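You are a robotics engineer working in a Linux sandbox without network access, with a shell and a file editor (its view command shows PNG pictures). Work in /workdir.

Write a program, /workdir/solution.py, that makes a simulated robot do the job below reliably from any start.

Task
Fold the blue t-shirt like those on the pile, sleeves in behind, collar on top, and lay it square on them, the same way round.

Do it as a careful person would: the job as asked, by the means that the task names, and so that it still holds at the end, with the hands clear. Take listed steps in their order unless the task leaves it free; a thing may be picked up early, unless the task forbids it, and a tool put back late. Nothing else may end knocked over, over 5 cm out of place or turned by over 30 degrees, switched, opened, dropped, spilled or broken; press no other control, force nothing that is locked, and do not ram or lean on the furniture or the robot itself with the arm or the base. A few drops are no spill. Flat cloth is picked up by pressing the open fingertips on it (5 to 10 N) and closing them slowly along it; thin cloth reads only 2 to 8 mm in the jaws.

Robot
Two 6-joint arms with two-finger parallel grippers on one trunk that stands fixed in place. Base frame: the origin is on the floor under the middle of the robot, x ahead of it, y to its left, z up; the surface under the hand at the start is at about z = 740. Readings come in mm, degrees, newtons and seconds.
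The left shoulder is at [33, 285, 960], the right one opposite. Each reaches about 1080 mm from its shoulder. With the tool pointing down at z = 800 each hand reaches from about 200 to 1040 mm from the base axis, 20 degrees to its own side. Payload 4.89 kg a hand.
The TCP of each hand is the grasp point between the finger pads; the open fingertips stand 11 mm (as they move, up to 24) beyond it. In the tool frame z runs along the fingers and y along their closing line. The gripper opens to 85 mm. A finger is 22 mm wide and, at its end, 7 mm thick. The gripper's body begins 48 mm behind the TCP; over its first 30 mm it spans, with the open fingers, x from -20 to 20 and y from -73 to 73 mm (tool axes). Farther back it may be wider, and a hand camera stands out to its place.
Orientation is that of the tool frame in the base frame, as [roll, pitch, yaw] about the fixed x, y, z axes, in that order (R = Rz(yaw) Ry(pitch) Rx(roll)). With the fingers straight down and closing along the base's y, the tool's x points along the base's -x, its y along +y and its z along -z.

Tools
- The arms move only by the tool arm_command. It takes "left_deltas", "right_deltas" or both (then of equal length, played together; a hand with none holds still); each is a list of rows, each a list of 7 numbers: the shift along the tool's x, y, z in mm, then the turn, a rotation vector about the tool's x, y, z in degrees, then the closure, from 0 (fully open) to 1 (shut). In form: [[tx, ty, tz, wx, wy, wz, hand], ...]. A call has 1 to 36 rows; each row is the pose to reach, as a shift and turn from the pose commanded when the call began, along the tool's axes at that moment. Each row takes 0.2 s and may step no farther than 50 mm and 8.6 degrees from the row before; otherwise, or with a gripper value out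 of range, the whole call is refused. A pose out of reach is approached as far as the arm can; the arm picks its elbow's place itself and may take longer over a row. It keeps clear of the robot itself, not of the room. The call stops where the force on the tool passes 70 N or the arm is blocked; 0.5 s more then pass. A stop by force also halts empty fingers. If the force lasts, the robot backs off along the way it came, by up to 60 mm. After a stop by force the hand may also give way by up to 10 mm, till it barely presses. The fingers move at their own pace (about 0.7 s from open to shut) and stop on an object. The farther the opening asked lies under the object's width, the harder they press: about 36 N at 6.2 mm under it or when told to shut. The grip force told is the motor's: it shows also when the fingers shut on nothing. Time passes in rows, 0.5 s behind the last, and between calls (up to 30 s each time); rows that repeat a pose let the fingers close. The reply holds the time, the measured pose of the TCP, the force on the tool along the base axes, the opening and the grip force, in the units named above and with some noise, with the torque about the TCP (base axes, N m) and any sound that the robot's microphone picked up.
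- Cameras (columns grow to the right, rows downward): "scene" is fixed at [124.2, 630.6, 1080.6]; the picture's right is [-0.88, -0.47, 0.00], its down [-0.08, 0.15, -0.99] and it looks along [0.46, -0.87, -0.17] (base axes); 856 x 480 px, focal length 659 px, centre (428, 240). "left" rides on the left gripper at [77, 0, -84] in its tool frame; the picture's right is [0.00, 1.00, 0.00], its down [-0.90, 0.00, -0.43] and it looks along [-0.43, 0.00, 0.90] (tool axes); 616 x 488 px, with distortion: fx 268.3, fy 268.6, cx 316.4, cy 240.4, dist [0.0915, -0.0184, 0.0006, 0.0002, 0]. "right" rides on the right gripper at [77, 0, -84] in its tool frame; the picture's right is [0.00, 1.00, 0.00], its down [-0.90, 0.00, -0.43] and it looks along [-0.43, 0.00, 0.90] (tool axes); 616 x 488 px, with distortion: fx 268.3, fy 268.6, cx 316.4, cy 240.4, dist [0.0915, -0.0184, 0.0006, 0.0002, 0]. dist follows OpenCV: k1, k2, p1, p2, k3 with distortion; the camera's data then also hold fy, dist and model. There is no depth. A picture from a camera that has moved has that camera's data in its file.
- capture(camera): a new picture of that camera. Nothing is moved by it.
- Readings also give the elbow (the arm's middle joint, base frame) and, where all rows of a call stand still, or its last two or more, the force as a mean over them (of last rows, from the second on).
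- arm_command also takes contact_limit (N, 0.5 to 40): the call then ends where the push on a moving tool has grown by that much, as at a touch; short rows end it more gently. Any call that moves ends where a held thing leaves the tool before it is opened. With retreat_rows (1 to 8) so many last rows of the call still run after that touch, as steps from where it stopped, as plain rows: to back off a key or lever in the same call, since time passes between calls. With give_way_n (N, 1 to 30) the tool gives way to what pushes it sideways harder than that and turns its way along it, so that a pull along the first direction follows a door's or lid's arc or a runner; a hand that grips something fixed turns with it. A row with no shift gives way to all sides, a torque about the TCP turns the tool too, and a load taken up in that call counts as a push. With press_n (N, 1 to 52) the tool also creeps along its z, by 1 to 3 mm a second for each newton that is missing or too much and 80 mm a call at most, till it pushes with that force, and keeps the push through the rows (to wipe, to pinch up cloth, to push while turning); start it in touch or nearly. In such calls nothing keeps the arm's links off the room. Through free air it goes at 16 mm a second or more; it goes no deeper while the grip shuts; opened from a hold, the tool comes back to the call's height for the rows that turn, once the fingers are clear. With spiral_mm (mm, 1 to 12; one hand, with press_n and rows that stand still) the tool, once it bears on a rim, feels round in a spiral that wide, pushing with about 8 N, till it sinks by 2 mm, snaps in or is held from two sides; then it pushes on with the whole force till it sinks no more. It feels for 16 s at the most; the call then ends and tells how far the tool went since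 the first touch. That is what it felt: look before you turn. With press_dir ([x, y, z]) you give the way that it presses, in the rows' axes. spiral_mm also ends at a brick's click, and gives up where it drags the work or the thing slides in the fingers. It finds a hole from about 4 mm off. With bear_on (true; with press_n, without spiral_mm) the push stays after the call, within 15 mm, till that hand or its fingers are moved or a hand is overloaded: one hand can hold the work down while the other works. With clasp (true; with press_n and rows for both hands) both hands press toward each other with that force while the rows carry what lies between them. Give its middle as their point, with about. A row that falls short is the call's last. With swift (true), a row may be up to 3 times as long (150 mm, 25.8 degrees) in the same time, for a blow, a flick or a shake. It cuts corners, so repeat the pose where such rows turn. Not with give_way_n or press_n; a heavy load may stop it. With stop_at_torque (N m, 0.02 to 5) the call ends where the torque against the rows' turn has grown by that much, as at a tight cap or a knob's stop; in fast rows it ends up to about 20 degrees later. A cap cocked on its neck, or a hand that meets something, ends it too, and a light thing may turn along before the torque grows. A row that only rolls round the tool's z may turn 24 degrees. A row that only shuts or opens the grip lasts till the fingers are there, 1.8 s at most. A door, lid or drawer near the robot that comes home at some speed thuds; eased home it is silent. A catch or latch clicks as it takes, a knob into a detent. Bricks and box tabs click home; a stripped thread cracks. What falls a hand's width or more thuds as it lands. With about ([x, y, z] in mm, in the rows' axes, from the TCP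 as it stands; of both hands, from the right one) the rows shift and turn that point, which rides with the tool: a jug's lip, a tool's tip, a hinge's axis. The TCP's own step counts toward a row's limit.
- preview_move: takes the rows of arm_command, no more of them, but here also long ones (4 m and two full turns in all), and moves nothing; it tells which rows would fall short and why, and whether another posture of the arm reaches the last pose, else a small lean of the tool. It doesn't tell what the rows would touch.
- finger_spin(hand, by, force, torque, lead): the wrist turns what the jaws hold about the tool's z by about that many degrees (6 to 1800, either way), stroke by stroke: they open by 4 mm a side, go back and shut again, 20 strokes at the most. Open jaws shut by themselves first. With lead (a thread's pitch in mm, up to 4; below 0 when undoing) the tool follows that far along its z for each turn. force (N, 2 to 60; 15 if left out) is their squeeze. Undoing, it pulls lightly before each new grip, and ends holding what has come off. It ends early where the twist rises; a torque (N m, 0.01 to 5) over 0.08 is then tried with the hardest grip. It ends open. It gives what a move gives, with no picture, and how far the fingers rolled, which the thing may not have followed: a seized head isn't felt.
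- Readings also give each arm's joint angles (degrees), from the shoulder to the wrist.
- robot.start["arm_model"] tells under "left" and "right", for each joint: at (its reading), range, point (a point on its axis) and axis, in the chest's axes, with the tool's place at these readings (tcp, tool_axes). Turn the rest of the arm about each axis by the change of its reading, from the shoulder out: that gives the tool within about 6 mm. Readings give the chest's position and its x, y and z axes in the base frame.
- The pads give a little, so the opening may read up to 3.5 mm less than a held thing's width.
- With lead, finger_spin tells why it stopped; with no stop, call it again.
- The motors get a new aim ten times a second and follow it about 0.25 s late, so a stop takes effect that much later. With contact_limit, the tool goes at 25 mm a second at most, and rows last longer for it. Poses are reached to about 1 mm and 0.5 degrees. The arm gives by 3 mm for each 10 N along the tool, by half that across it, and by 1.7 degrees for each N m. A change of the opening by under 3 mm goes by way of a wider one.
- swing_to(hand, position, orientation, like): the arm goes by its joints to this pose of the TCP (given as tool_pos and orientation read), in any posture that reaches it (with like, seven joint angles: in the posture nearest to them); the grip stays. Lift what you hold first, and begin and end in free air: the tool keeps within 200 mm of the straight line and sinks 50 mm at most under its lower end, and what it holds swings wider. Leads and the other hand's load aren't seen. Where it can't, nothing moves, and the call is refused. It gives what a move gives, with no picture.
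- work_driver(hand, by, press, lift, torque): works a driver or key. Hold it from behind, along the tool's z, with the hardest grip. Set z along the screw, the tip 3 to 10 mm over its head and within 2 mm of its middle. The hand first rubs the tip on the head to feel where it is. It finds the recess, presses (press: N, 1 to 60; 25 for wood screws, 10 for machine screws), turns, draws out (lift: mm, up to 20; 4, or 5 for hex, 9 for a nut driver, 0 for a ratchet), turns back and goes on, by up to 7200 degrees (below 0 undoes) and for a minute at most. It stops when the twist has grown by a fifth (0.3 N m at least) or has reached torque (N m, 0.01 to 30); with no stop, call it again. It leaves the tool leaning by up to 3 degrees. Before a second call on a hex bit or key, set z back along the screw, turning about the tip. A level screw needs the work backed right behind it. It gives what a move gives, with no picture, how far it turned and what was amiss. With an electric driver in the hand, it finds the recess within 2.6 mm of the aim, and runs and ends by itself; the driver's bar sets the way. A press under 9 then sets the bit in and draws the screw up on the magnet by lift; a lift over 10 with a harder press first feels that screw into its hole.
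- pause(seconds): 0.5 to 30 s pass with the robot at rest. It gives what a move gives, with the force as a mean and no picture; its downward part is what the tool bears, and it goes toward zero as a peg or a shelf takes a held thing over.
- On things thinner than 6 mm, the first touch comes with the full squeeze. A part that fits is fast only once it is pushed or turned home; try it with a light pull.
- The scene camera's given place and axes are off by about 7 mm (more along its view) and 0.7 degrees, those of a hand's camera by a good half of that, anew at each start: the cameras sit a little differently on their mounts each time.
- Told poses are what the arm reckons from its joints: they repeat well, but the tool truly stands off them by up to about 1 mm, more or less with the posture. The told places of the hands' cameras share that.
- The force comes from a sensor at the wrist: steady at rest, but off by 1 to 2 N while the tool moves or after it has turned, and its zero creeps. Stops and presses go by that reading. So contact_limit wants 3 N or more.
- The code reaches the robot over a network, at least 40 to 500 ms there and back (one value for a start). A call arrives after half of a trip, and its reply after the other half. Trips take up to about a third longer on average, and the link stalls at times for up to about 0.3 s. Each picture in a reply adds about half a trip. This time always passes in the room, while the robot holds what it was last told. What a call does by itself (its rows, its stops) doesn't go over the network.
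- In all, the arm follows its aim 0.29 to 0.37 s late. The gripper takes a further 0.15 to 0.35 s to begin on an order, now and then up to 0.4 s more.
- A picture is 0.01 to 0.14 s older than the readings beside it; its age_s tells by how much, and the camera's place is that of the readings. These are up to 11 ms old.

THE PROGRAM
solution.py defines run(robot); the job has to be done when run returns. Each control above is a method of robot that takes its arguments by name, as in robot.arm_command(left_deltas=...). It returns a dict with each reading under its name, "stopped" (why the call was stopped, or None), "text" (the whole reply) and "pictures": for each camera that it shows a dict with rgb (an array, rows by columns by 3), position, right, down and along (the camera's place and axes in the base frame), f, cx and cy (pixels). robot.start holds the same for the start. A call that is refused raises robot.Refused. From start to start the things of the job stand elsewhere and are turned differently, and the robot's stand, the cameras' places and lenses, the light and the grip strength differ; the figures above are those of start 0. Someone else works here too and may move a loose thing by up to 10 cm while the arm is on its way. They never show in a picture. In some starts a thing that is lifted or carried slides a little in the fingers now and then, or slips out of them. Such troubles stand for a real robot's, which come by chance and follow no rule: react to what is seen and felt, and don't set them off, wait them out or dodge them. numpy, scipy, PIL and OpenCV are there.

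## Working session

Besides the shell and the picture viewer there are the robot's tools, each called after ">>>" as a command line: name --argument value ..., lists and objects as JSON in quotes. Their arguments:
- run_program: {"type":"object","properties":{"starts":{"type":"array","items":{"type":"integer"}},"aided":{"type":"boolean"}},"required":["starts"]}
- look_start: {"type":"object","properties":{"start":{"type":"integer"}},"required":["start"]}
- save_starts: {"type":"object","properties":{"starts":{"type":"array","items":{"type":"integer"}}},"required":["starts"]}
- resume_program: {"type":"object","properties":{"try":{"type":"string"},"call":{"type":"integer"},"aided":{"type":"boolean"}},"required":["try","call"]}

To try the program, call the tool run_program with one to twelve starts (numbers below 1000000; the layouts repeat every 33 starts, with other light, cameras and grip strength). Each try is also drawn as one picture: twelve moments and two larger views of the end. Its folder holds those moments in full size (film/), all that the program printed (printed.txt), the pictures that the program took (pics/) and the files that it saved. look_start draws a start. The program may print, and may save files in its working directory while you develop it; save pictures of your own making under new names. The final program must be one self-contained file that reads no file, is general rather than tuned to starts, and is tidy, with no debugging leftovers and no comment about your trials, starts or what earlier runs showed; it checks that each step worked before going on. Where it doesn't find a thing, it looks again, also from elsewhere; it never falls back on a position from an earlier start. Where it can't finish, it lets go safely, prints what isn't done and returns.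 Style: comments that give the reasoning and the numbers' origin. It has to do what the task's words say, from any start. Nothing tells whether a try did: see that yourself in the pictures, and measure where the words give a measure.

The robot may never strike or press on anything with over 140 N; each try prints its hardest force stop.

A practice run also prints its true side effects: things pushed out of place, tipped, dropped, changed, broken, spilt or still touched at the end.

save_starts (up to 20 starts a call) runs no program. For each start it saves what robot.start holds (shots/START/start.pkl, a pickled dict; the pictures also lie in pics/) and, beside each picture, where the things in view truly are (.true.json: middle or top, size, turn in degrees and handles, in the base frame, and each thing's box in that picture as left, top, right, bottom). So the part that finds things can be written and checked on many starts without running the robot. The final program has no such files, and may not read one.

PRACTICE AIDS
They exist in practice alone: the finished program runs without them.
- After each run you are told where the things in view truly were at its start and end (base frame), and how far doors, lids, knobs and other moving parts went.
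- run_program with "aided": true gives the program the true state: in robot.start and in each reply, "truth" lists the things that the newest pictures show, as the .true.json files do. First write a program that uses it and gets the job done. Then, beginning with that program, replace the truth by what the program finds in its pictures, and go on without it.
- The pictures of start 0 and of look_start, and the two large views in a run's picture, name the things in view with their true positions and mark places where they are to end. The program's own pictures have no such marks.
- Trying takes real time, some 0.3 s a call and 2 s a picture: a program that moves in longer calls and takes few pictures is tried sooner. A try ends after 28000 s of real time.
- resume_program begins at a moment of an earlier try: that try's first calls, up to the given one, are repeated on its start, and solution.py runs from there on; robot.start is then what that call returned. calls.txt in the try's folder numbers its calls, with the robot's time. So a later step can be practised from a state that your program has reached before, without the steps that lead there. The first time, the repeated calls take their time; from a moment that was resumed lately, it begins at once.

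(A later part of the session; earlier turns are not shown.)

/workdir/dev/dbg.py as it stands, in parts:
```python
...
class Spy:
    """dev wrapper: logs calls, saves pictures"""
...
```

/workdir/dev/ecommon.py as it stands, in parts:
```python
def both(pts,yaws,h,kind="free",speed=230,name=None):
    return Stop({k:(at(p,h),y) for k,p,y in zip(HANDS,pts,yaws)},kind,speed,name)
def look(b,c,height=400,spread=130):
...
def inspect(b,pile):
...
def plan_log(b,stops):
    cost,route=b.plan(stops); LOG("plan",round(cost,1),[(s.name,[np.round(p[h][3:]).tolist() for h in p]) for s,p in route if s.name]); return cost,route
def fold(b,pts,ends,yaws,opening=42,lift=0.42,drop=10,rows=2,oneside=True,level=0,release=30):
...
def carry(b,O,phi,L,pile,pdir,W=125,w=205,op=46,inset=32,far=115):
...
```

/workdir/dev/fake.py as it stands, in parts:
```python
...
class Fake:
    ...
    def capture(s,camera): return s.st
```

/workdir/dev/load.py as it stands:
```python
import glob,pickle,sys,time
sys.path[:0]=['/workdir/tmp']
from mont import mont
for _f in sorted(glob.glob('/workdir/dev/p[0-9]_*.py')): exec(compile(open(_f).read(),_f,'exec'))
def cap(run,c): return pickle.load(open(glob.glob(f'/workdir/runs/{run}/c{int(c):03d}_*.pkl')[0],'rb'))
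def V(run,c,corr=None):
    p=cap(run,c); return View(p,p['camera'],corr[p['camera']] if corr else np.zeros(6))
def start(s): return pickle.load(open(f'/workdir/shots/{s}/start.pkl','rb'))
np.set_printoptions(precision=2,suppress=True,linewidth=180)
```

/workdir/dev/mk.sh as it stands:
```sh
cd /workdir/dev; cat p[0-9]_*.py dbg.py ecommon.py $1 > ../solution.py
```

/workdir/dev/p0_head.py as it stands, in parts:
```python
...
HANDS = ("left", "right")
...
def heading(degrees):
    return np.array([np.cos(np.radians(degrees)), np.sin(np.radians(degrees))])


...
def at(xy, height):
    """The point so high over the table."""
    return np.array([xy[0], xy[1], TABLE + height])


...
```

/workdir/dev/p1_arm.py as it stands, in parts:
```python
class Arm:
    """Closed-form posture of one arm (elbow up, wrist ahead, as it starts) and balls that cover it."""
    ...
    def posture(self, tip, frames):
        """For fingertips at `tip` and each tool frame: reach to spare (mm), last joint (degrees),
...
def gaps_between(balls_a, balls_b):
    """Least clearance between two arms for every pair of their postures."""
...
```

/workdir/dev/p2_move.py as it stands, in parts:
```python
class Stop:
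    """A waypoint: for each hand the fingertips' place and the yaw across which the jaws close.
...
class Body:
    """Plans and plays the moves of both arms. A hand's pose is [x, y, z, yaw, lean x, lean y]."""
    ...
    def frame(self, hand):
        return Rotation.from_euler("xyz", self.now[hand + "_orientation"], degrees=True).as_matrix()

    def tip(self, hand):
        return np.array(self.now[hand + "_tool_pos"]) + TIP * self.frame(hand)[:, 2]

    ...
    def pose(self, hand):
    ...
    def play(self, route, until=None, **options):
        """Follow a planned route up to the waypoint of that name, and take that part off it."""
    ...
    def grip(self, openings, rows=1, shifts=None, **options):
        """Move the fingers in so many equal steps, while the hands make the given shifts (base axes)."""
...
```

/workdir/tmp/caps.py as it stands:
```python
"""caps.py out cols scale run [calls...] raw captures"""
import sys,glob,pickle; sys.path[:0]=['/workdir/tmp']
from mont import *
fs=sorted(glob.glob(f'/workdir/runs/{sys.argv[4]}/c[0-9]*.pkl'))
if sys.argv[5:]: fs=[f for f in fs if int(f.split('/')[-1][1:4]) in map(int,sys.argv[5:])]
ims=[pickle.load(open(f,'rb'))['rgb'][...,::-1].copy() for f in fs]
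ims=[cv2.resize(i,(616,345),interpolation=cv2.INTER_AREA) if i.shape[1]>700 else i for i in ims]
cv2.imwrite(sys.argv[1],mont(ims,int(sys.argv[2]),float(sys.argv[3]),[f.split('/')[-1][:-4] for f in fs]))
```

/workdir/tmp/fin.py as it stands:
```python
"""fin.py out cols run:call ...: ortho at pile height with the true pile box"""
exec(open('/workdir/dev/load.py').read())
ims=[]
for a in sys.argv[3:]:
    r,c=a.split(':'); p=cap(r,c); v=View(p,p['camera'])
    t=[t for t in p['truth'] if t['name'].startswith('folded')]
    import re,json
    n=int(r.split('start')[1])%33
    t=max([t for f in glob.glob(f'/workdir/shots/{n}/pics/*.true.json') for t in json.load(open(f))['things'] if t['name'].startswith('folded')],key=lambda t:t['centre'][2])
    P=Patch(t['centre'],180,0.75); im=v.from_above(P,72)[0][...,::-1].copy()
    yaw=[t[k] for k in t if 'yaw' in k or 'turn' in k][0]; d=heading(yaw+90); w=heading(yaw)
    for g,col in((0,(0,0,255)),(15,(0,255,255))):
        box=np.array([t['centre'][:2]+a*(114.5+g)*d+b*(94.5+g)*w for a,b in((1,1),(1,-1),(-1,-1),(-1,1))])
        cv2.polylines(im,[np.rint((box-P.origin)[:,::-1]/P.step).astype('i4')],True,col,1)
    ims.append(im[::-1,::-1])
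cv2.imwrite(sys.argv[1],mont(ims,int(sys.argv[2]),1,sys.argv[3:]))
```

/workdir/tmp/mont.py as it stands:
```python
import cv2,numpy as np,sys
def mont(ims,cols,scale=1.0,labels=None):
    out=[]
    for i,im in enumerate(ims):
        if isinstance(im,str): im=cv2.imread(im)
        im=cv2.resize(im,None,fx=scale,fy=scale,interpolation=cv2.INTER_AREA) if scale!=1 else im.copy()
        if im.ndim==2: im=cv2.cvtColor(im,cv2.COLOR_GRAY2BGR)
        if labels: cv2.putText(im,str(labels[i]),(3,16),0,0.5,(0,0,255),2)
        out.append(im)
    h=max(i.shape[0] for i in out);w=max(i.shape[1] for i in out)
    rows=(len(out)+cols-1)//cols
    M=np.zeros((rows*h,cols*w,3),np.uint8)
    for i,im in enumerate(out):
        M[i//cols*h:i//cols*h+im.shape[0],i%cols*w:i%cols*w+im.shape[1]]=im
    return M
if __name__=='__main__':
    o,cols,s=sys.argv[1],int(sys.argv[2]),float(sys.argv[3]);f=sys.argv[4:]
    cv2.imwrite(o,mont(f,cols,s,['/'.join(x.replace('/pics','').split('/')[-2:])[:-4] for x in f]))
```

View /workdir/tmp/b.png

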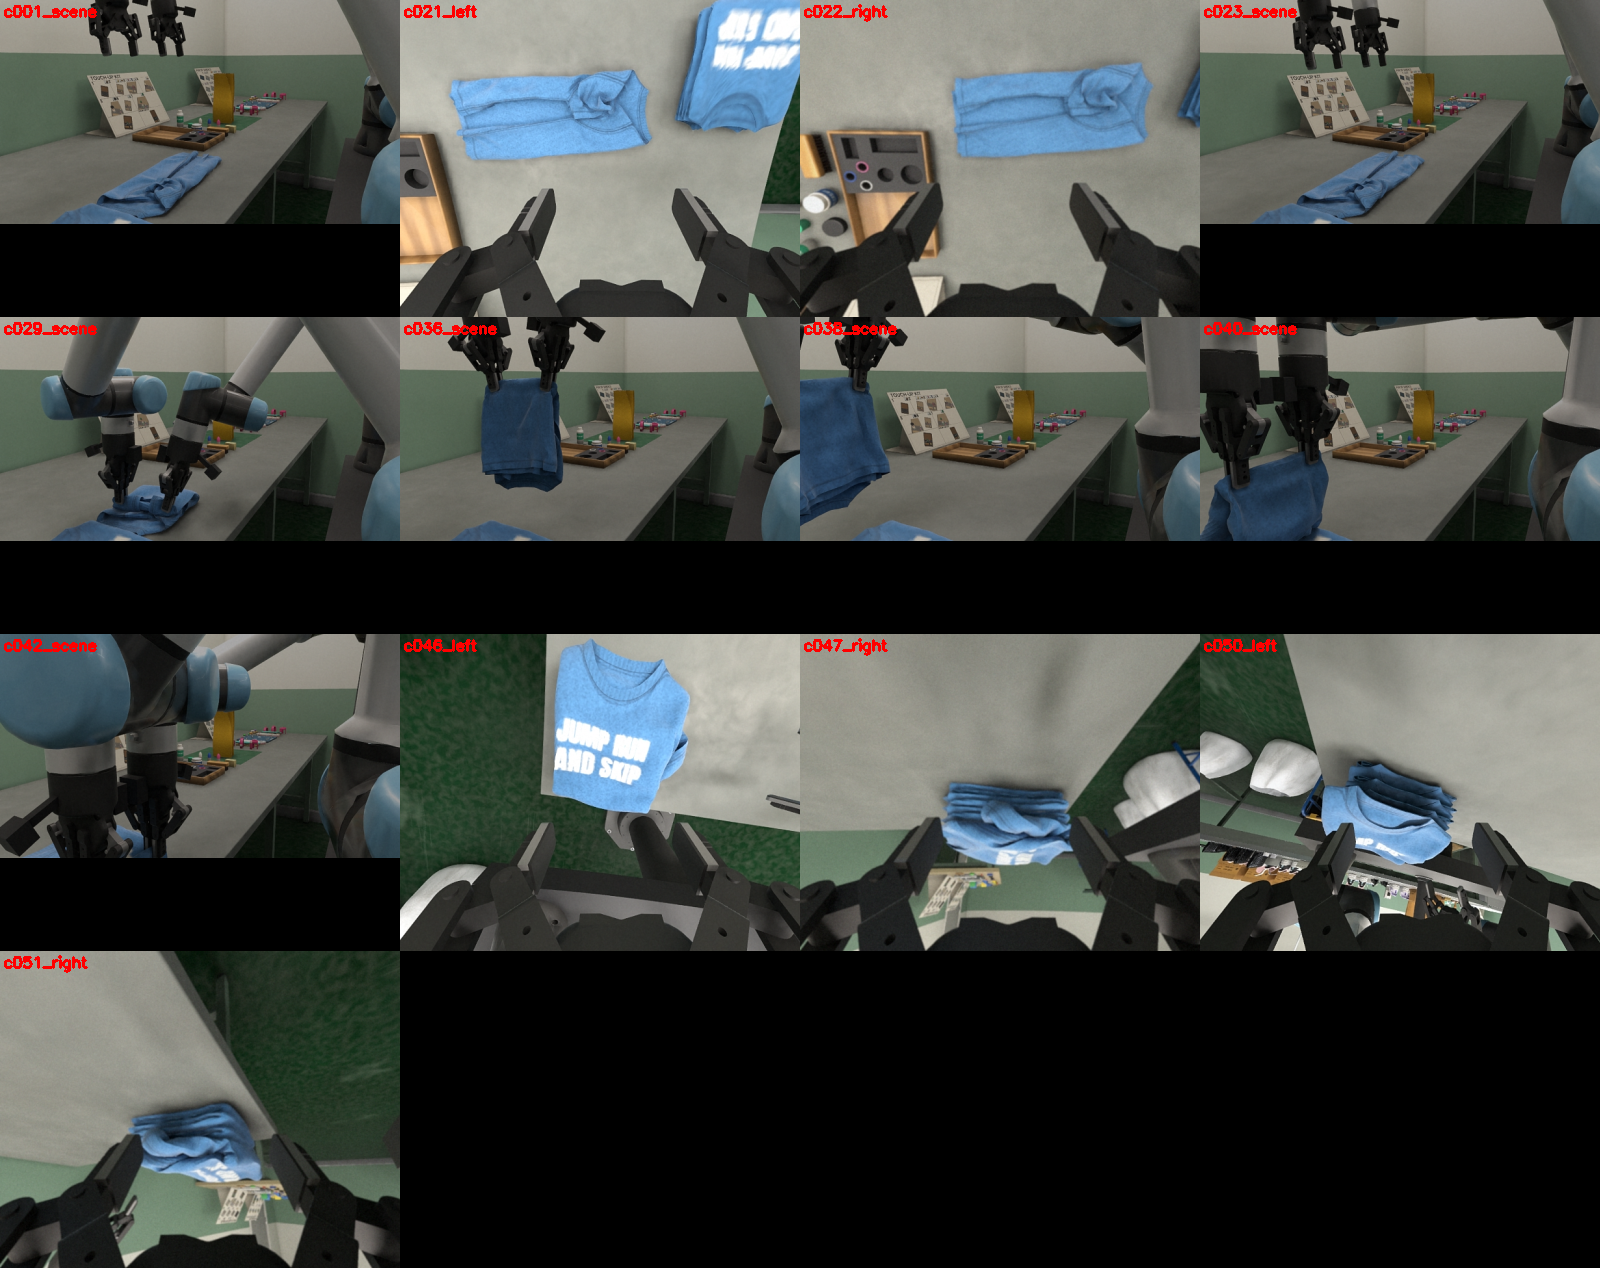

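```bash
cd /workdir/dev
cat > e10.py <<'E'
def run(robot):
    r=Spy(robot); b=Body(r); pile=np.array([499.,308])
    b.ground=lambda xy:np.where((np.abs(xy-pile)<[125,105]).all(-1),805.,740.)
    O=np.array([561.,147]); phi=94.5; v=-heading(phi); u=heading(phi-90)
    P=[O+332*v+s*60*u for s in(1,-1)]; E=[O+150*v+s*60*u for s in(1,-1)]
    fold(b,P,E,[phi-90]*2,42,0.42,26,rows=7,level=4)
    look(b,O+110*v-[30,0],300,110); r.capture(camera="scene")
    carry(b,O,phi,218,pile,-3,w=205,op=56,inset=36)
    inspect(b,pile)
E
sh mk.sh e10.py
```

```text
(no output)
```

>>> resume_program --try "007_start0" --call 52 --aided true

```text
start 0: the program ran to its end; ended at 161 s after 34 calls; force stops 0; side effects: none; picture: runs/015_start0/film.png
truly, at the start (base frame, mm): blue t-shirt middle [524.0, -29.0, 766.0], its own corners (two of the hem, then the upper outer ends) [[538.0, -41.0, 741.0], [527.0, 25.0, 741.0], [520.0, 66.0, 745.0], [559.0, -121.0, 741.0]], the middle of its top edge [565.0, 79.0, 741.0], 24% lying open; folded blue t-shirt middle [499.0, 308.0, 792.0], turned -93.0 degrees; folded blue t-shirt middle [503.0, 299.0, 771.0], turned -92.0 degrees; touch-up case middle [785.0, -445.0, 755.0], turned -90.0 degrees
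truly, at the end (base frame, mm): blue t-shirt middle [463.0, 314.0, 818.0], its own corners (two of the hem, then the upper outer ends) [[412.0, 331.0, 866.0], [413.0, 291.0, 856.0], [525.0, 308.0, 804.0], [527.0, 289.0, 812.0]], the middle of its top edge [620.0, 332.0, 802.0], 31% lying open; folded blue t-shirt middle [499.0, 308.0, 792.0], turned -93.0 degrees; folded blue t-shirt middle [503.0, 299.0, 771.0], turned -92.0 degrees; folded blue t-shirt middle [508.0, 303.0, 750.0], turned -95.0 degrees
```

```bash
cd /workdir; R=$(ls runs | tail -1); grep -E "press|capture sc" runs/$R/log.txt | cut -c1-220| sed 's/\.0//g'; python3 tmp/caps.py tmp/b.png 4 0.65 $R
```

```text
4 arm_c 7 {'press_n': 6} t=111.8 w=19 |L p 648 -160 769 f -2.4 -4.7 8.3 g 6.8 |R p 523 -169 769 f -0.3 -2 5.3 g 4.7
6 capture scene {'own_corners': [[607, -79, 790], [550, -76, 786], [561, 63, 774], [533, 45, 754]], 'neck': [577, 141, 742], 'lies_open': 0.27, 'top_z': 793}
13 capture scene {'own_corners': [[602, -94, 778], [562, -91, 775], [561, 63, 774], [533, 45, 754]], 'neck': [577, 141, 742], 'lies_open': 0.29, 'top_z': 786}
17 arm_c 7 {'press_n': 7} t=136.9 w=83 |L p 642 -33 775 f -4.1 -7.2 19.6 g 11.9 |R p 511 -40 775 f 0.5 -3.3 13.2 g 8.3
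19 capture scene {'own_corners': [[603, 113, 1071], [528, 110, 1078], [566, 151, 895], [539, 124, 908]], 'neck': [584, 124, 818], 'lies_open': 08, 'top_z': 1081}
21 capture scene {'own_corners': [[648, 328, 1078], [641, 264, 1079], [607, 319, 902], [627, 291, 906]], 'neck': [634, 329, 826], 'lies_open': 08, 'top_z': 1085}
23 capture scene {'own_corners': [[525, 333, 963], [517, 278, 961], [532, 306, 803], [541, 289, 810]], 'neck': [621, 323, 762], 'lies_open': 0.2, 'top_z': 967}
25 capture scene {'own_corners': [[434, 341, 854], [425, 285, 852], [525, 308, 804], [526, 289, 812]], 'neck': [619, 333, 802], 'lies_open': 0.31, 'top_z': 858}
```

View /workdir/tmp/b.png

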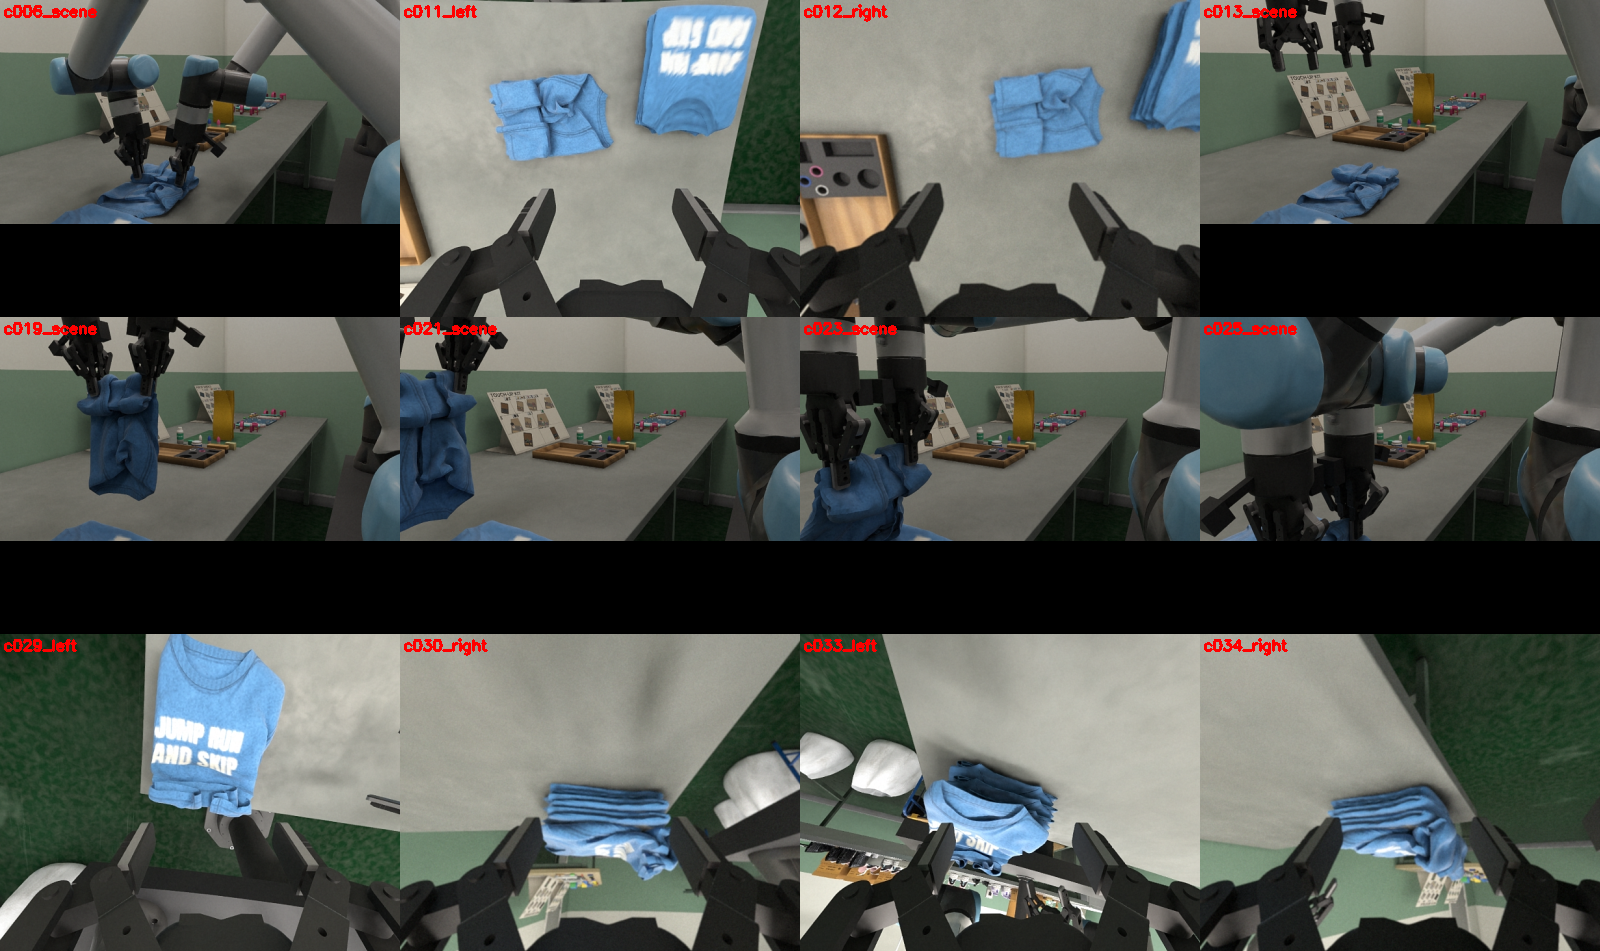

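```bash
cd /workdir/dev
cat > e11.py <<'E'
def run(robot):
    r=Spy(robot); b=Body(r); pile=np.array([499.,308])
    b.ground=lambda xy:np.where((np.abs(xy-pile)<[125,105]).all(-1),805.,740.)
    O=np.array([569.,149]); phi=96; v=-heading(phi); u=heading(phi-90); F=lambda a,c:O+a*u+c*v
    fold(b,[F(100,418),F(-112,418)],[F(105,95),F(-107,95)],[phi-90]*2,42,0.42,16,rows=6)
    look(b,O+110*v-[30,0],330,110); r.capture(camera="scene")
    fold(b,[F(-152,130),F(-148,200)],[F(-30,130),F(-32,200)],[phi]*2,42,0.5,22,rows=6,level=3)
    look(b,O+110*v-[30,0],330,110); r.capture(camera="scene")
    fold(b,[F(222,115),F(154,200)],[F(-35,115),F(30,200)],[phi]*2,42,0.45,26,rows=6,level=3)
    look(b,O+110*v-[30,0],330,110); r.capture(camera="scene")
    carry(b,O,phi,228,pile,-3,w=212,op=46,inset=30)
    inspect(b,pile)
E
sh mk.sh e11.py
```

```text
(no output)
```

>>> resume_program --try "006_start0" --call 30 --aided true

```text
start 0: the program ran to its end; ended at 145 s after 54 calls; force stops 1, the hardest at 80 N; side effects: none; picture: runs/016_start0/film.png
truly, at the start (base frame, mm): blue t-shirt middle [524.0, -29.0, 766.0], its own corners (two of the hem, then the upper outer ends) [[538.0, -41.0, 741.0], [527.0, 25.0, 741.0], [520.0, 66.0, 745.0], [559.0, -121.0, 741.0]], the middle of its top edge [565.0, 79.0, 741.0], 24% lying open; folded blue t-shirt middle [499.0, 308.0, 792.0], turned -93.0 degrees; folded blue t-shirt middle [503.0, 299.0, 771.0], turned -92.0 degrees; touch-up case middle [785.0, -445.0, 755.0], turned -90.0 degrees
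truly, at the end (base frame, mm): blue t-shirt middle [455.0, 316.0, 817.0], its own corners (two of the hem, then the upper outer ends) [[503.0, 341.0, 825.0], [503.0, 321.0, 817.0], [461.0, 307.0, 803.0], [462.0, 346.0, 808.0]], the middle of its top edge [578.0, 322.0, 804.0], 26% lying open; folded blue t-shirt middle [499.0, 308.0, 792.0], turned -93.0 degrees; folded blue t-shirt middle [503.0, 299.0, 771.0], turned -92.0 degrees; folded blue t-shirt middle [508.0, 303.0, 750.0], turned -95.0 degrees
```

```bash
cd /workdir; R=$(ls runs | tail -1); grep -E "press|capture sc" runs/$R/log.txt | cut -c1-220| sed 's/\.0\b//g'; python3 tmp/caps.py tmp/b.png 4 0.65 $R
```

```text
3 arm_c 6 {'press_n': 6} t=64.6 w=11 |L p 499 -259 767 f 0.5 -1.9 5.4 g 5 |R p 715 -236 767 f -0.5 -2 6 g 2.9
5 capture scene {'own_corners': [[715, 49, 759], [444, 25, 760], [435, 54, 759], [811, 78, 749]], 'neck': [569, 144, 742], 'lies_open': 0.53, 'top_z': 778}
11 capture scene {'own_corners': [[714, 88, 768], [459, 32, 770], [435, 53, 761], [811, 78, 749]], 'neck': [568, 144, 742], 'lies_open': 0.54, 'top_z': 779}
14 arm_c 6 {'press_n': 6} t=82.2 w=50 |L p 445 6 768 f -1.7 -1.9 0.5 g 6.8 |R p 468 -63 768 f -9.1 4.3 15.9 g 2.5
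16 capture scene {'own_corners': [[712, 88, 768], [572, 37, 759], [543, 60, 781], [811, 78, 749]], 'neck': [566, 142, 742], 'lies_open': 0.43, 'top_z': 792}
22 capture scene {'own_corners': [[712, 88, 768], [574, 40, 758], [543, 60, 786], [811, 78, 749]], 'neck': [567, 143, 742], 'lies_open': 0.44, 'top_z': 798}
25 arm_c 6 {'press_n': 6} t=99.3 w=88 |L p 784 55 765 f 2.4 -1.5 6.8 g 4 |R p 722 -35 768 f 2 6.5 5.8 g 1.4 stops so far: 1, the hardest at 80 N
27 capture scene {'own_corners': [[623, 79, 753], [580, 43, 755], [541, 61, 768], [549, 50, 773]], 'neck': [568, 142, 742], 'lies_open': 0.28, 'top_z': 799}
33 capture scene {'own_corners': [[625, 79, 748], [583, 45, 754], [532, 60, 783], [553, 45, 794]], 'neck': [568, 142, 742], 'lies_open': 0.3, 'top_z': 798}
37 arm_c 7 {'press_n': 7} t=120.1 w=135 |L p 655 -43 772 f -3.1 -6.7 6.2 g 4.7 |R p 525 -55 772 f 0.7 -3.3 9.4 g 8.3 stops so far: 1, the hardest at 80 N
39 capture scene {'own_corners': [[620, 135, 914], [581, 115, 938], [561, 164, 931], [594, 159, 928]], 'neck': [584, 137, 836], 'lies_open': 0.1, 'top_z': 1085}
41 capture scene {'own_corners': [[619, 360, 914], [631, 315, 938], [580, 302, 933], [592, 335, 925]], 'neck': [613, 325, 840], 'lies_open': 0.09, 'top_z': 1086}
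43 capture scene {'own_corners': [[516, 340, 823], [509, 319, 810], [462, 309, 806], [471, 348, 808]], 'neck': [588, 320, 805], 'lies_open': 0.15, 'top_z': 967}
45 capture scene {'own_corners': [[499, 341, 825], [500, 320, 817], [460, 308, 803], [460, 347, 807]], 'neck': [576, 323, 804], 'lies_open': 0.22, 'top_z': 853}
```

View /workdir/tmp/b.png

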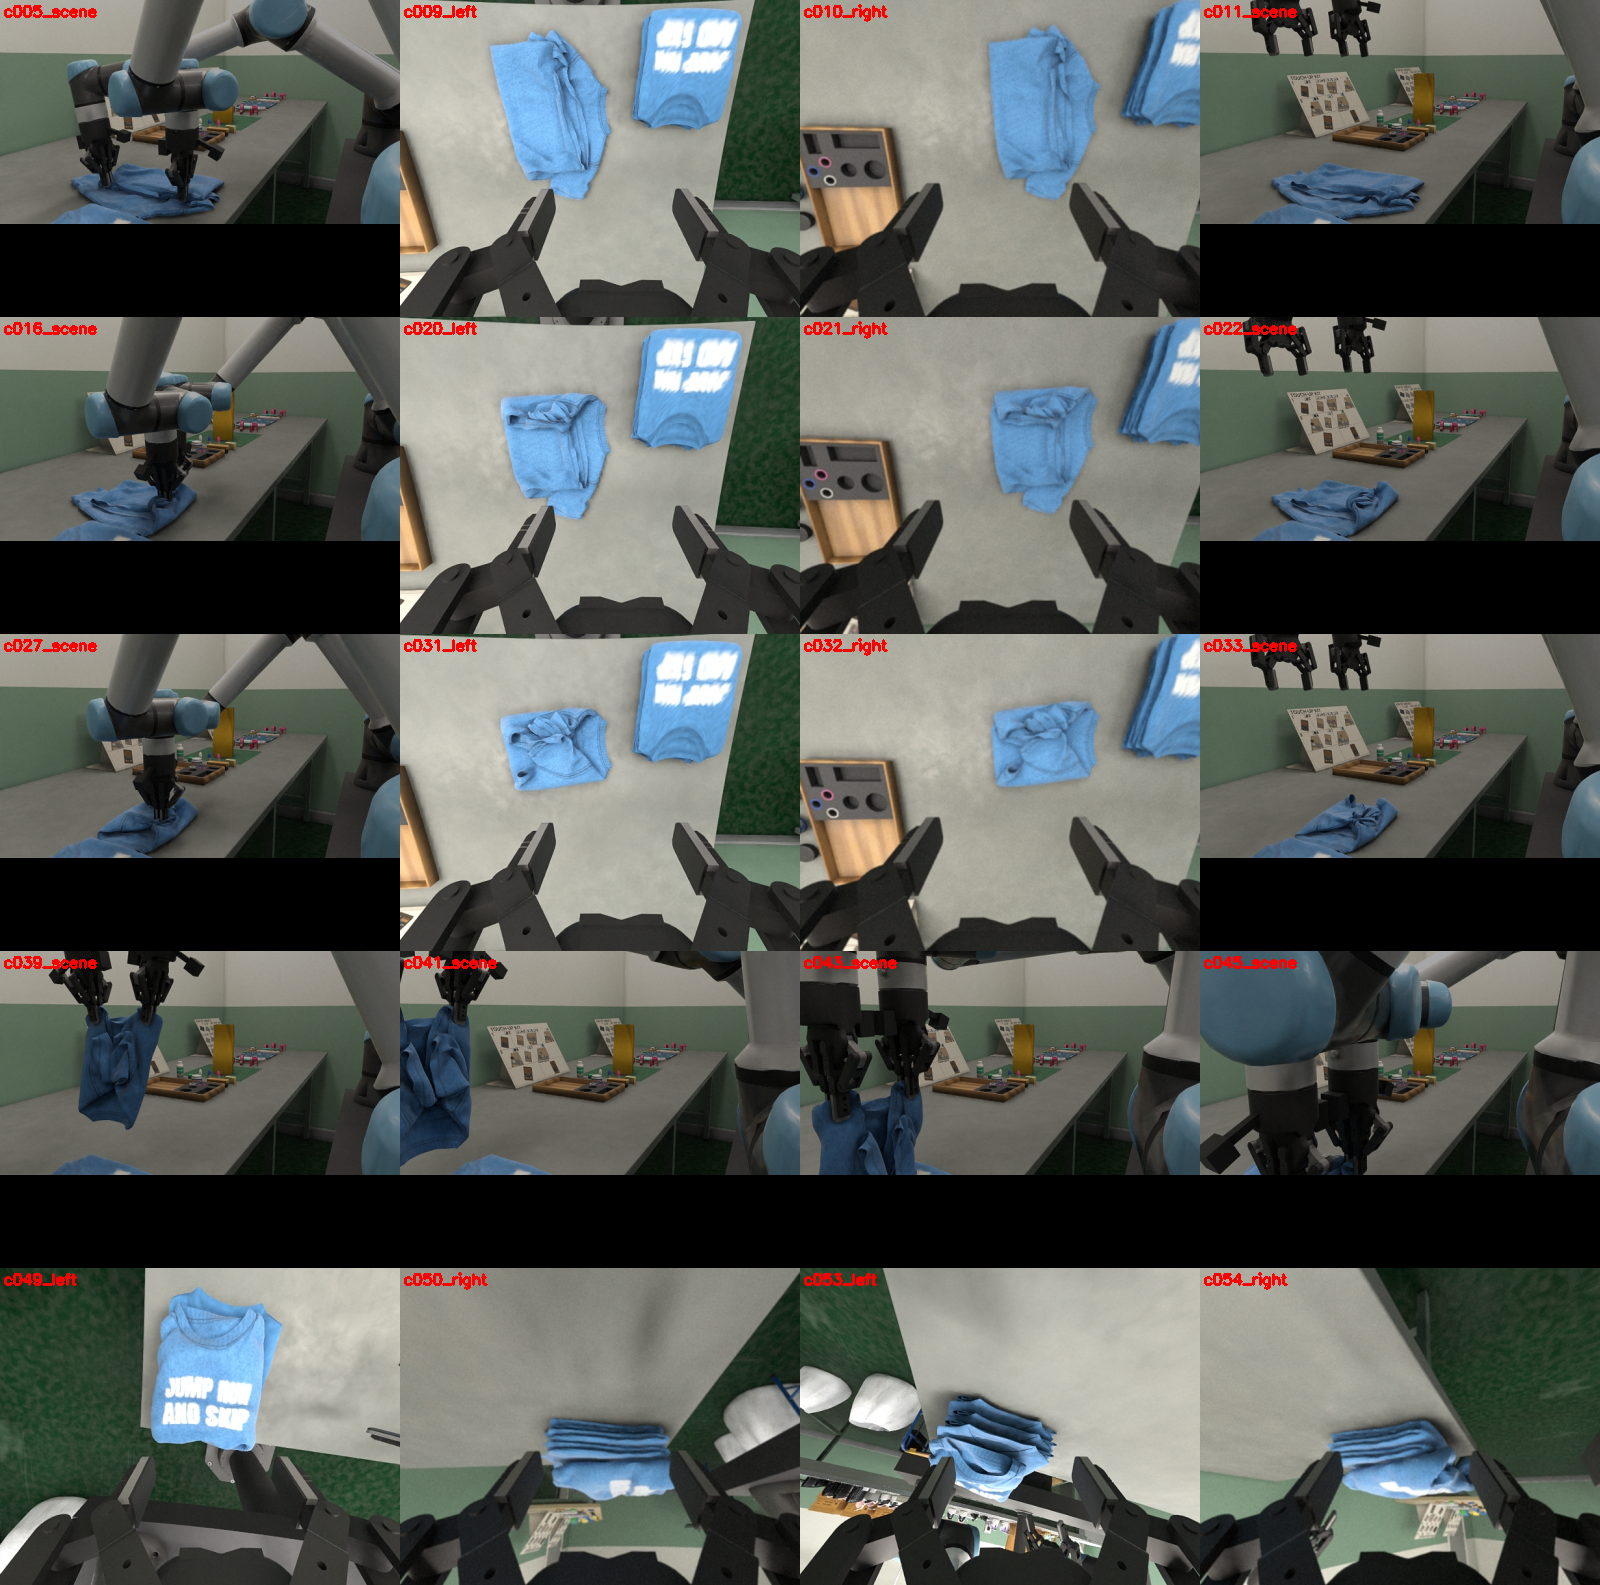

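```bash
cd /workdir; grep -E "^(plan|12|13|14|15|49) " runs/016_start0/log.txt | sed -n '2,6p;$p'| cut -c1-330| sed 's/\.0\b//g'; python3 tmp/fin.py tmp/a.png 3 011_start0:16 014_start0:46 016_start0:49;  python3 - <<'E'
exec(open('/workdir/dev/load.py').read())
ims=[cv2.resize(cap(r,c)['rgb'][200:380,190:430][::-1,::-1,::-1],None,fx=2,fy=2,interpolation=cv2.INTER_CUBIC) for r,c in (('011_start0',17),('014_start0',47),('016_start0',50))]
cv2.imwrite('/workdir/tmp/a.png',np.vstack([cv2.imread('/workdir/tmp/a.png'),mont(ims,3)]))
E
```

```text
plan 1.3 [('over', [[6, 0, 0], [6, -8, 0]]), ('down', [[6, 0, 0], [6, -8, 0]]), ('a45', [[6, 0, 0], [6, -12, 0]]), ('a90', [[6, 0, 0], [6, -12, 0]]), ('a135', [[6, 0, 0], [6, -12, 0]]), ('a180', [[6, 0, 0], [6, -12, 0]]), ('up', [[6, 0, 0], [6, -12
plan 6.5 [('over', [[-84, 16, 0], [96, -16, 0]]), ('down', [[-84, 16, 0], [96, -16, 0]]), ('a45', [[-84, 0, -12], [96, 0, 12]]), ('a90', [[-84, 0, -12], [96, 0, 12]]), ('a135', [[-84, 0, -12], [96, 0, 12]]), ('a180', [[-84, 0, -12], [96, 0, 12]]), ('up', [[-
plan 14.6 [('over', [[96, -24, 0], [-84, 24, 0]]), ('down', [[96, -24, 0], [-84, 24, 0]]), ('a45', [[96, -24, 0], [-84, 24, -12]]), ('a90', [[96, -24, 0], [-84, 24, -12]]), ('a135', [[96, -24, 0], [-84, 24, -12]]), ('a180', [[96, -24, 0], [-84, 24, -12]]), (
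12 arm_c 15  t=78.2 w=38 |L p 425 4 833 f -1.7 -2.1 -1.9 g 42.5 |R p 450 -65 833 f -2 5.1 -3.4 g 41.8
13 arm_c 4  t=79.7 w=40 |L p 424 3 769 f -3.4 -1 4.5 g 42.5 |R p 451 -65 770 f 0 4.8 2.8 g 42.8
49 capture left {'own_corners': [[503, 341, 825], [503, 321, 817], [461, 307, 803], [462, 346, 808]], 'neck': [578, 322, 804], 'lies_open': 0.26, 'top_z': 847}
```

View /workdir/tmp/a.png

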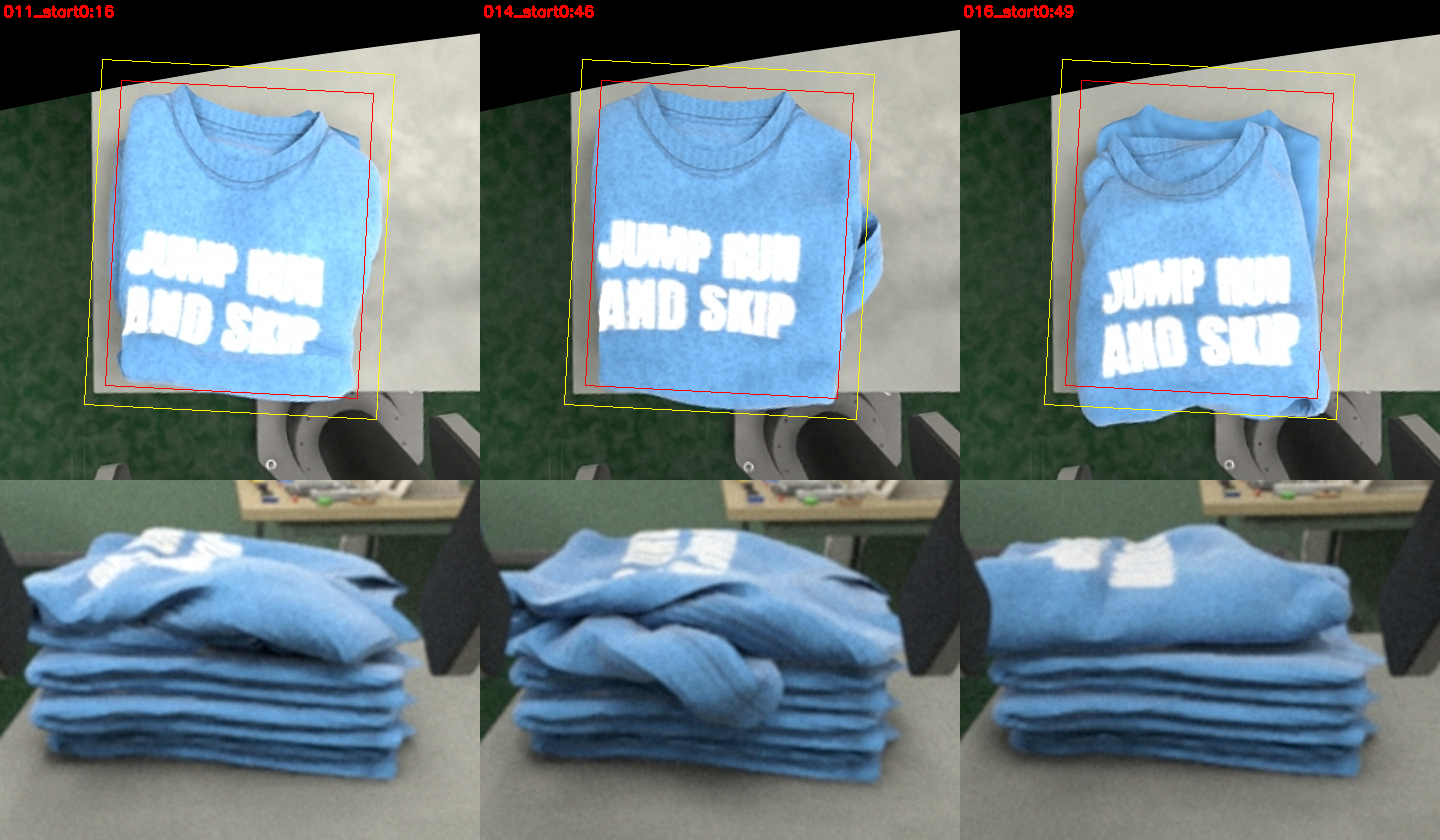

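```bash
cd /workdir; grep -E "^(15|17|18|19|23|24) " runs/016_start0/log.txt | cut -c1-300; cd dev
cat > e12.py <<'E'
def run(robot):
    r=Spy(robot); b=Body(r); pile=np.array([499.,308])
    b.ground=lambda xy:np.where((np.abs(xy-pile)<[125,105]).all(-1),805.,740.)
    O=np.array([569.,149]); phi=96; v=-heading(phi); u=heading(phi-90); F=lambda a,c:O+a*u+c*v
    P=[np.array([793.,35]),np.array([422.,20])]; Y=[phi-10,phi+20]
    E=[F(210,125),F(-190,125)]; E2=[F(235,125),F(-215,125)]
    cost,route=plan_log(b,[both(P,Y,70,"pinch",name="over"),both(P,Y,1,"pinch",120,"down"),both(P,Y,25,"low"),both(E,Y,30,"low",100,"a"),both(E2,Y,30,"low",100,"b")])
    b.opening={"left":42,"right":55}
    b.play(route,"over"); b.play(route,"down"); b.grip({h:0 for h in HANDS},6,{h:np.r_[u*s,0] for h,s in zip(HANDS,(-15,3))},press_n=6)
    b.play(route,"a"); r.capture(camera="scene"); b.play(route,"b",contact_limit=3); r.capture(camera="scene")
    T=[b.tip(h)[:2]-s*4*u for h,s in zip(HANDS,(1,-1))]
    b.play([(Stop(None),{h:np.r_[at(t,6),b.pose(h)[3:]] for h,t in zip(HANDS,T)})]); b.grip({h:35 for h in HANDS})
    b.play([(Stop(None),{h:np.r_[at(t,80),b.pose(h)[3:]] for h,t in zip(HANDS,T)})])
    poses={h:np.r_[at(F(0,200)+[dx,s*110],430),0,-9,0] for h,s,dx in zip(HANDS,(1,-1),(20,60))}
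    b.opening={h:85 for h in HANDS}; b.play([(Stop(None),poses)]); [r.capture(camera=c) for c in HANDS+("scene",)]
E
sh mk.sh e12.py
```

```text
15 arm_c 9  t=84.7 w=61 |L p 544 14 787 f -35.3 -19.9 4.8 g 6.5 |R p 568 -55 782 f 30.9 23.8 -10.2 g 2.5
17 arm_c 1  t=86.3 w=68 |L p 544 14 787 f -34.6 -20.8 4.7 g 29.5 |R p 568 -55 781 f 31.2 24.3 -11.2 g 30.2
18 arm_c 3  t=87.5 w=71 |L p 546 12 827 f -2.3 -3.2 -2.4 g 29.5 |R p 574 -55 823 f -2.5 5.2 -3.6 g 30.2 stops so far: 1, the hardest at 80 N stopped in row 3 (left hand): the force on the tool passed its limit at 80 N (the readings are from after the stop) (hand on the other arm); the comma
19 arm_c 14  t=91.1 w=74 |L p 631 158 1089 f 0.3 0.0 -0.6 g 85.3 |R p 616 -74 1095 f 0.1 -0.3 -0.1 g 85.3 stops so far: 1, the hardest at 80 N
23 arm_c 15  t=95.3 w=77 |L p 806 58 833 f -1.1 -2.1 -2.3 g 42.5 |R p 740 -34 833 f -1.8 5.8 -5.1 g 42.5 stops so far: 1, the hardest at 80 N
24 arm_c 4  t=96.8 w=80 |L p 804 58 768 f -1.0 -2.0 -2.6 g 42.5 |R p 740 -34 769 f -2.8 4.9 -0.3 g 42.5 stops so far: 1, the hardest at 80 N
```

>>> resume_program --try "006_start0" --call 30 --aided true

```text
start 0: the program ran to its end; ended at 76 s after 14 calls; force stops 0; side effects: none; picture: runs/017_start0/film.png
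truly, at the start (base frame, mm): blue t-shirt middle [524.0, -29.0, 766.0], its own corners (two of the hem, then the upper outer ends) [[538.0, -41.0, 741.0], [527.0, 25.0, 741.0], [520.0, 66.0, 745.0], [559.0, -121.0, 741.0]], the middle of its top edge [565.0, 79.0, 741.0], 24% lying open; folded blue t-shirt middle [499.0, 308.0, 792.0], turned -93.0 degrees; folded blue t-shirt middle [503.0, 299.0, 771.0], turned -92.0 degrees; touch-up case middle [785.0, -445.0, 755.0], turned -90.0 degrees
truly, at the end (base frame, mm): blue t-shirt middle [588.0, -54.0, 746.0], its own corners (two of the hem, then the upper outer ends) [[774.0, -248.0, 742.0], [470.0, -282.0, 744.0], [386.0, 31.0, 762.0], [801.0, 94.0, 752.0]], the middle of its top edge [543.0, 112.0, 742.0], 86% lying open
```

```bash
cd /workdir; R=$(ls runs | tail -1); grep -E "press|contact|capture sc" runs/$R/log.txt | cut -c1-250| sed 's/\.0\b//g'; python3 tmp/caps.py tmp/b.png 3 0.8 $R
```

```text
3 arm_c 6 {'press_n': 6} t=64.7 w=24 |L p 779 34 766 f 2.6 2.3 5.8 g 4.3 |R p 426 21 768 f 2.1 -4.5 8.2 g 5.8
5 capture scene {'own_corners': [[768, -259, 742], [471, -284, 743], [391, 31, 773], [814, 81, 771]], 'neck': [558, 101, 742], 'lies_open': 0.84, 'top_z': 809}
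6 arm_c 3 {'contact_limit': 3} t=67.8 w=43 |L p 799 47 792 f -3.1 -0.7 -0.4 g 4.7 |R p 383 4 794 f 2.2 0.7 -0.7 g 5.8 stopped in row 2 (right hand): the force on the tool changed by as much as was asked; the commanded pose now lies on the row's line,
7 capture scene {'own_corners': [[774, -250, 742], [470, -281, 746], [382, 31, 774], [820, 82, 765]], 'neck': [558, 95, 751], 'lies_open': 0.83, 'top_z': 809}
14 capture scene {'own_corners': [[774, -248, 742], [470, -282, 744], [386, 31, 762], [801, 94, 752]], 'neck': [543, 112, 742], 'lies_open': 0.86, 'top_z': 777}
```

View /workdir/tmp/b.png

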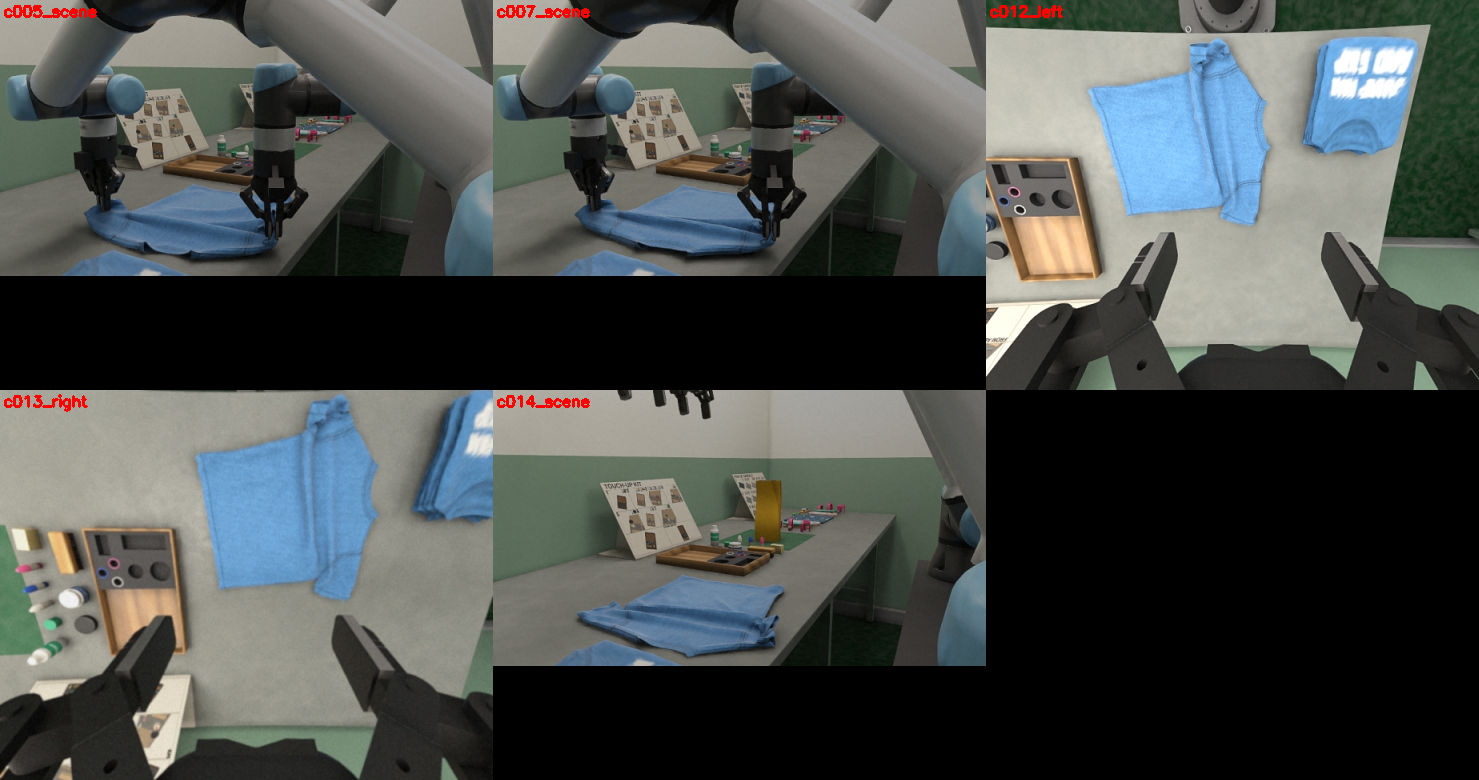

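```bash
cd /workdir; grep -E "^18 " runs/016_start0/log.txt | cut -c150-500; python3 - <<'E'
exec(open('/workdir/dev/load.py').read())
p=cap('016_start0',16); rd=p['read']; print({k:v for k,v in rd.items() if 'orient' in k or 'joint' in k or 'elbow' in k})
class R: start=start(0)
b=Body(R); b.now=rd
B={h:b.arms[h].posture(b.tip(h),b.frame(h)[None])[3][0] for h in HANDS}
print([b.pose(h) for h in HANDS])
d=np.linalg.norm(B['left'][:,None]-B['right'],axis=2)-Arm.RADII[:,None]-Arm.RADII
for k in np.argsort(d.ravel())[:5]: i,j=divmod(k,len(d)); print(i,j,d[i,j].round(),B['left'][i].round(),B['right'][j].round())
cv2.imwrite('tmp/a.png',p['rgb'][...,::-1])
E
```

```text
in row 3 (left hand): the force on the tool passed its limit at 80 N (the readings are from after the stop) (hand on the other arm); the comma
{'left_orientation': [176.3, 10.1, 92.4], 'left_joint angles': [24.8, 33.0, 0.0, 108.2, 149.2, 82.8, -61.9], 'left_elbow': [266.9, 316.1, 1317.0], 'right_orientation': [177.2, 9.4, -87.3], 'right_joint angles': [19.4, 34.2, 0.0, 103.9, 138.2, 80.2, -73.4], 'right_elbow': [283.0, -333.8, 1311.8], "left joints allow a turn about the tool's z of": [110.0, -230.0], "right joints allow a turn about the tool's z of": [250.0, -90.0]}
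[array([545.62,  10.37, 763.52, -87.27,   4.14,  -9.92]), array([566.84, -50.94, 757.85,  92.93,  -3.25,   9.25])]
4 4 22.0 [537.  30. 876.] [573. -69. 870.]
2 4 34.0 [573.  23. 830.] [573. -69. 870.]
4 5 38.0 [537.  30. 876.] [576. -77. 919.]
3 2 38.0 [509.  20. 826.] [539. -63. 824.]
0 0 38.0 [558.  15. 786.] [554. -55. 780.]
```

View /workdir/tmp/a.png

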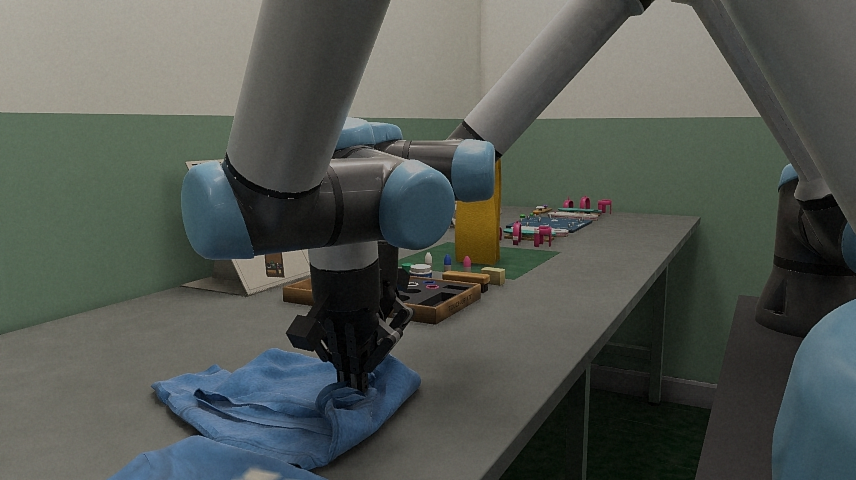

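```bash
cd /workdir/dev; cat > e13.py <<'E'
def run(robot):
    r=Spy(robot); b=Body(r); b.opening={h:0 for h in HANDS}
    for yl,yr,lean,dx,dz in((-90,90,0,0,0),(-90,90,12,0,0),(-90,90,12,30,0),(-90,90,12,60,0),(-90,90,12,0,50),(-90,90,25,0,0),(-90,0,12,0,0),(0,0,12,0,0),(0,90,12,0,0),(0,-90,12,0,0)):
        P=lambda g:{"left":np.r_[520+dx,g/2,950+dz,yl,0,-lean],"right":np.r_[520,-g/2,950,yr,0,lean]}
        b.play([(Stop(None),P(230))]); b.play([(Stop(None,speed=60),P(26))],contact_limit=4)
        B={h:b.arms[h].posture(b.tip(h),b.frame(h)[None])[3] for h in HANDS}
        print(yl,yr,lean,dx,dz,"gap",round((b.tip("left")-b.tip("right"))[1]),"model",gaps_between(B["left"],B["right"]).round(),b.now["left_force"],b.now["left_torque"],bool(b.now["stopped"]))
        b.play([(Stop(None),P(230))])
E
sh mk.sh e13.py
```

```text
(no output)
```

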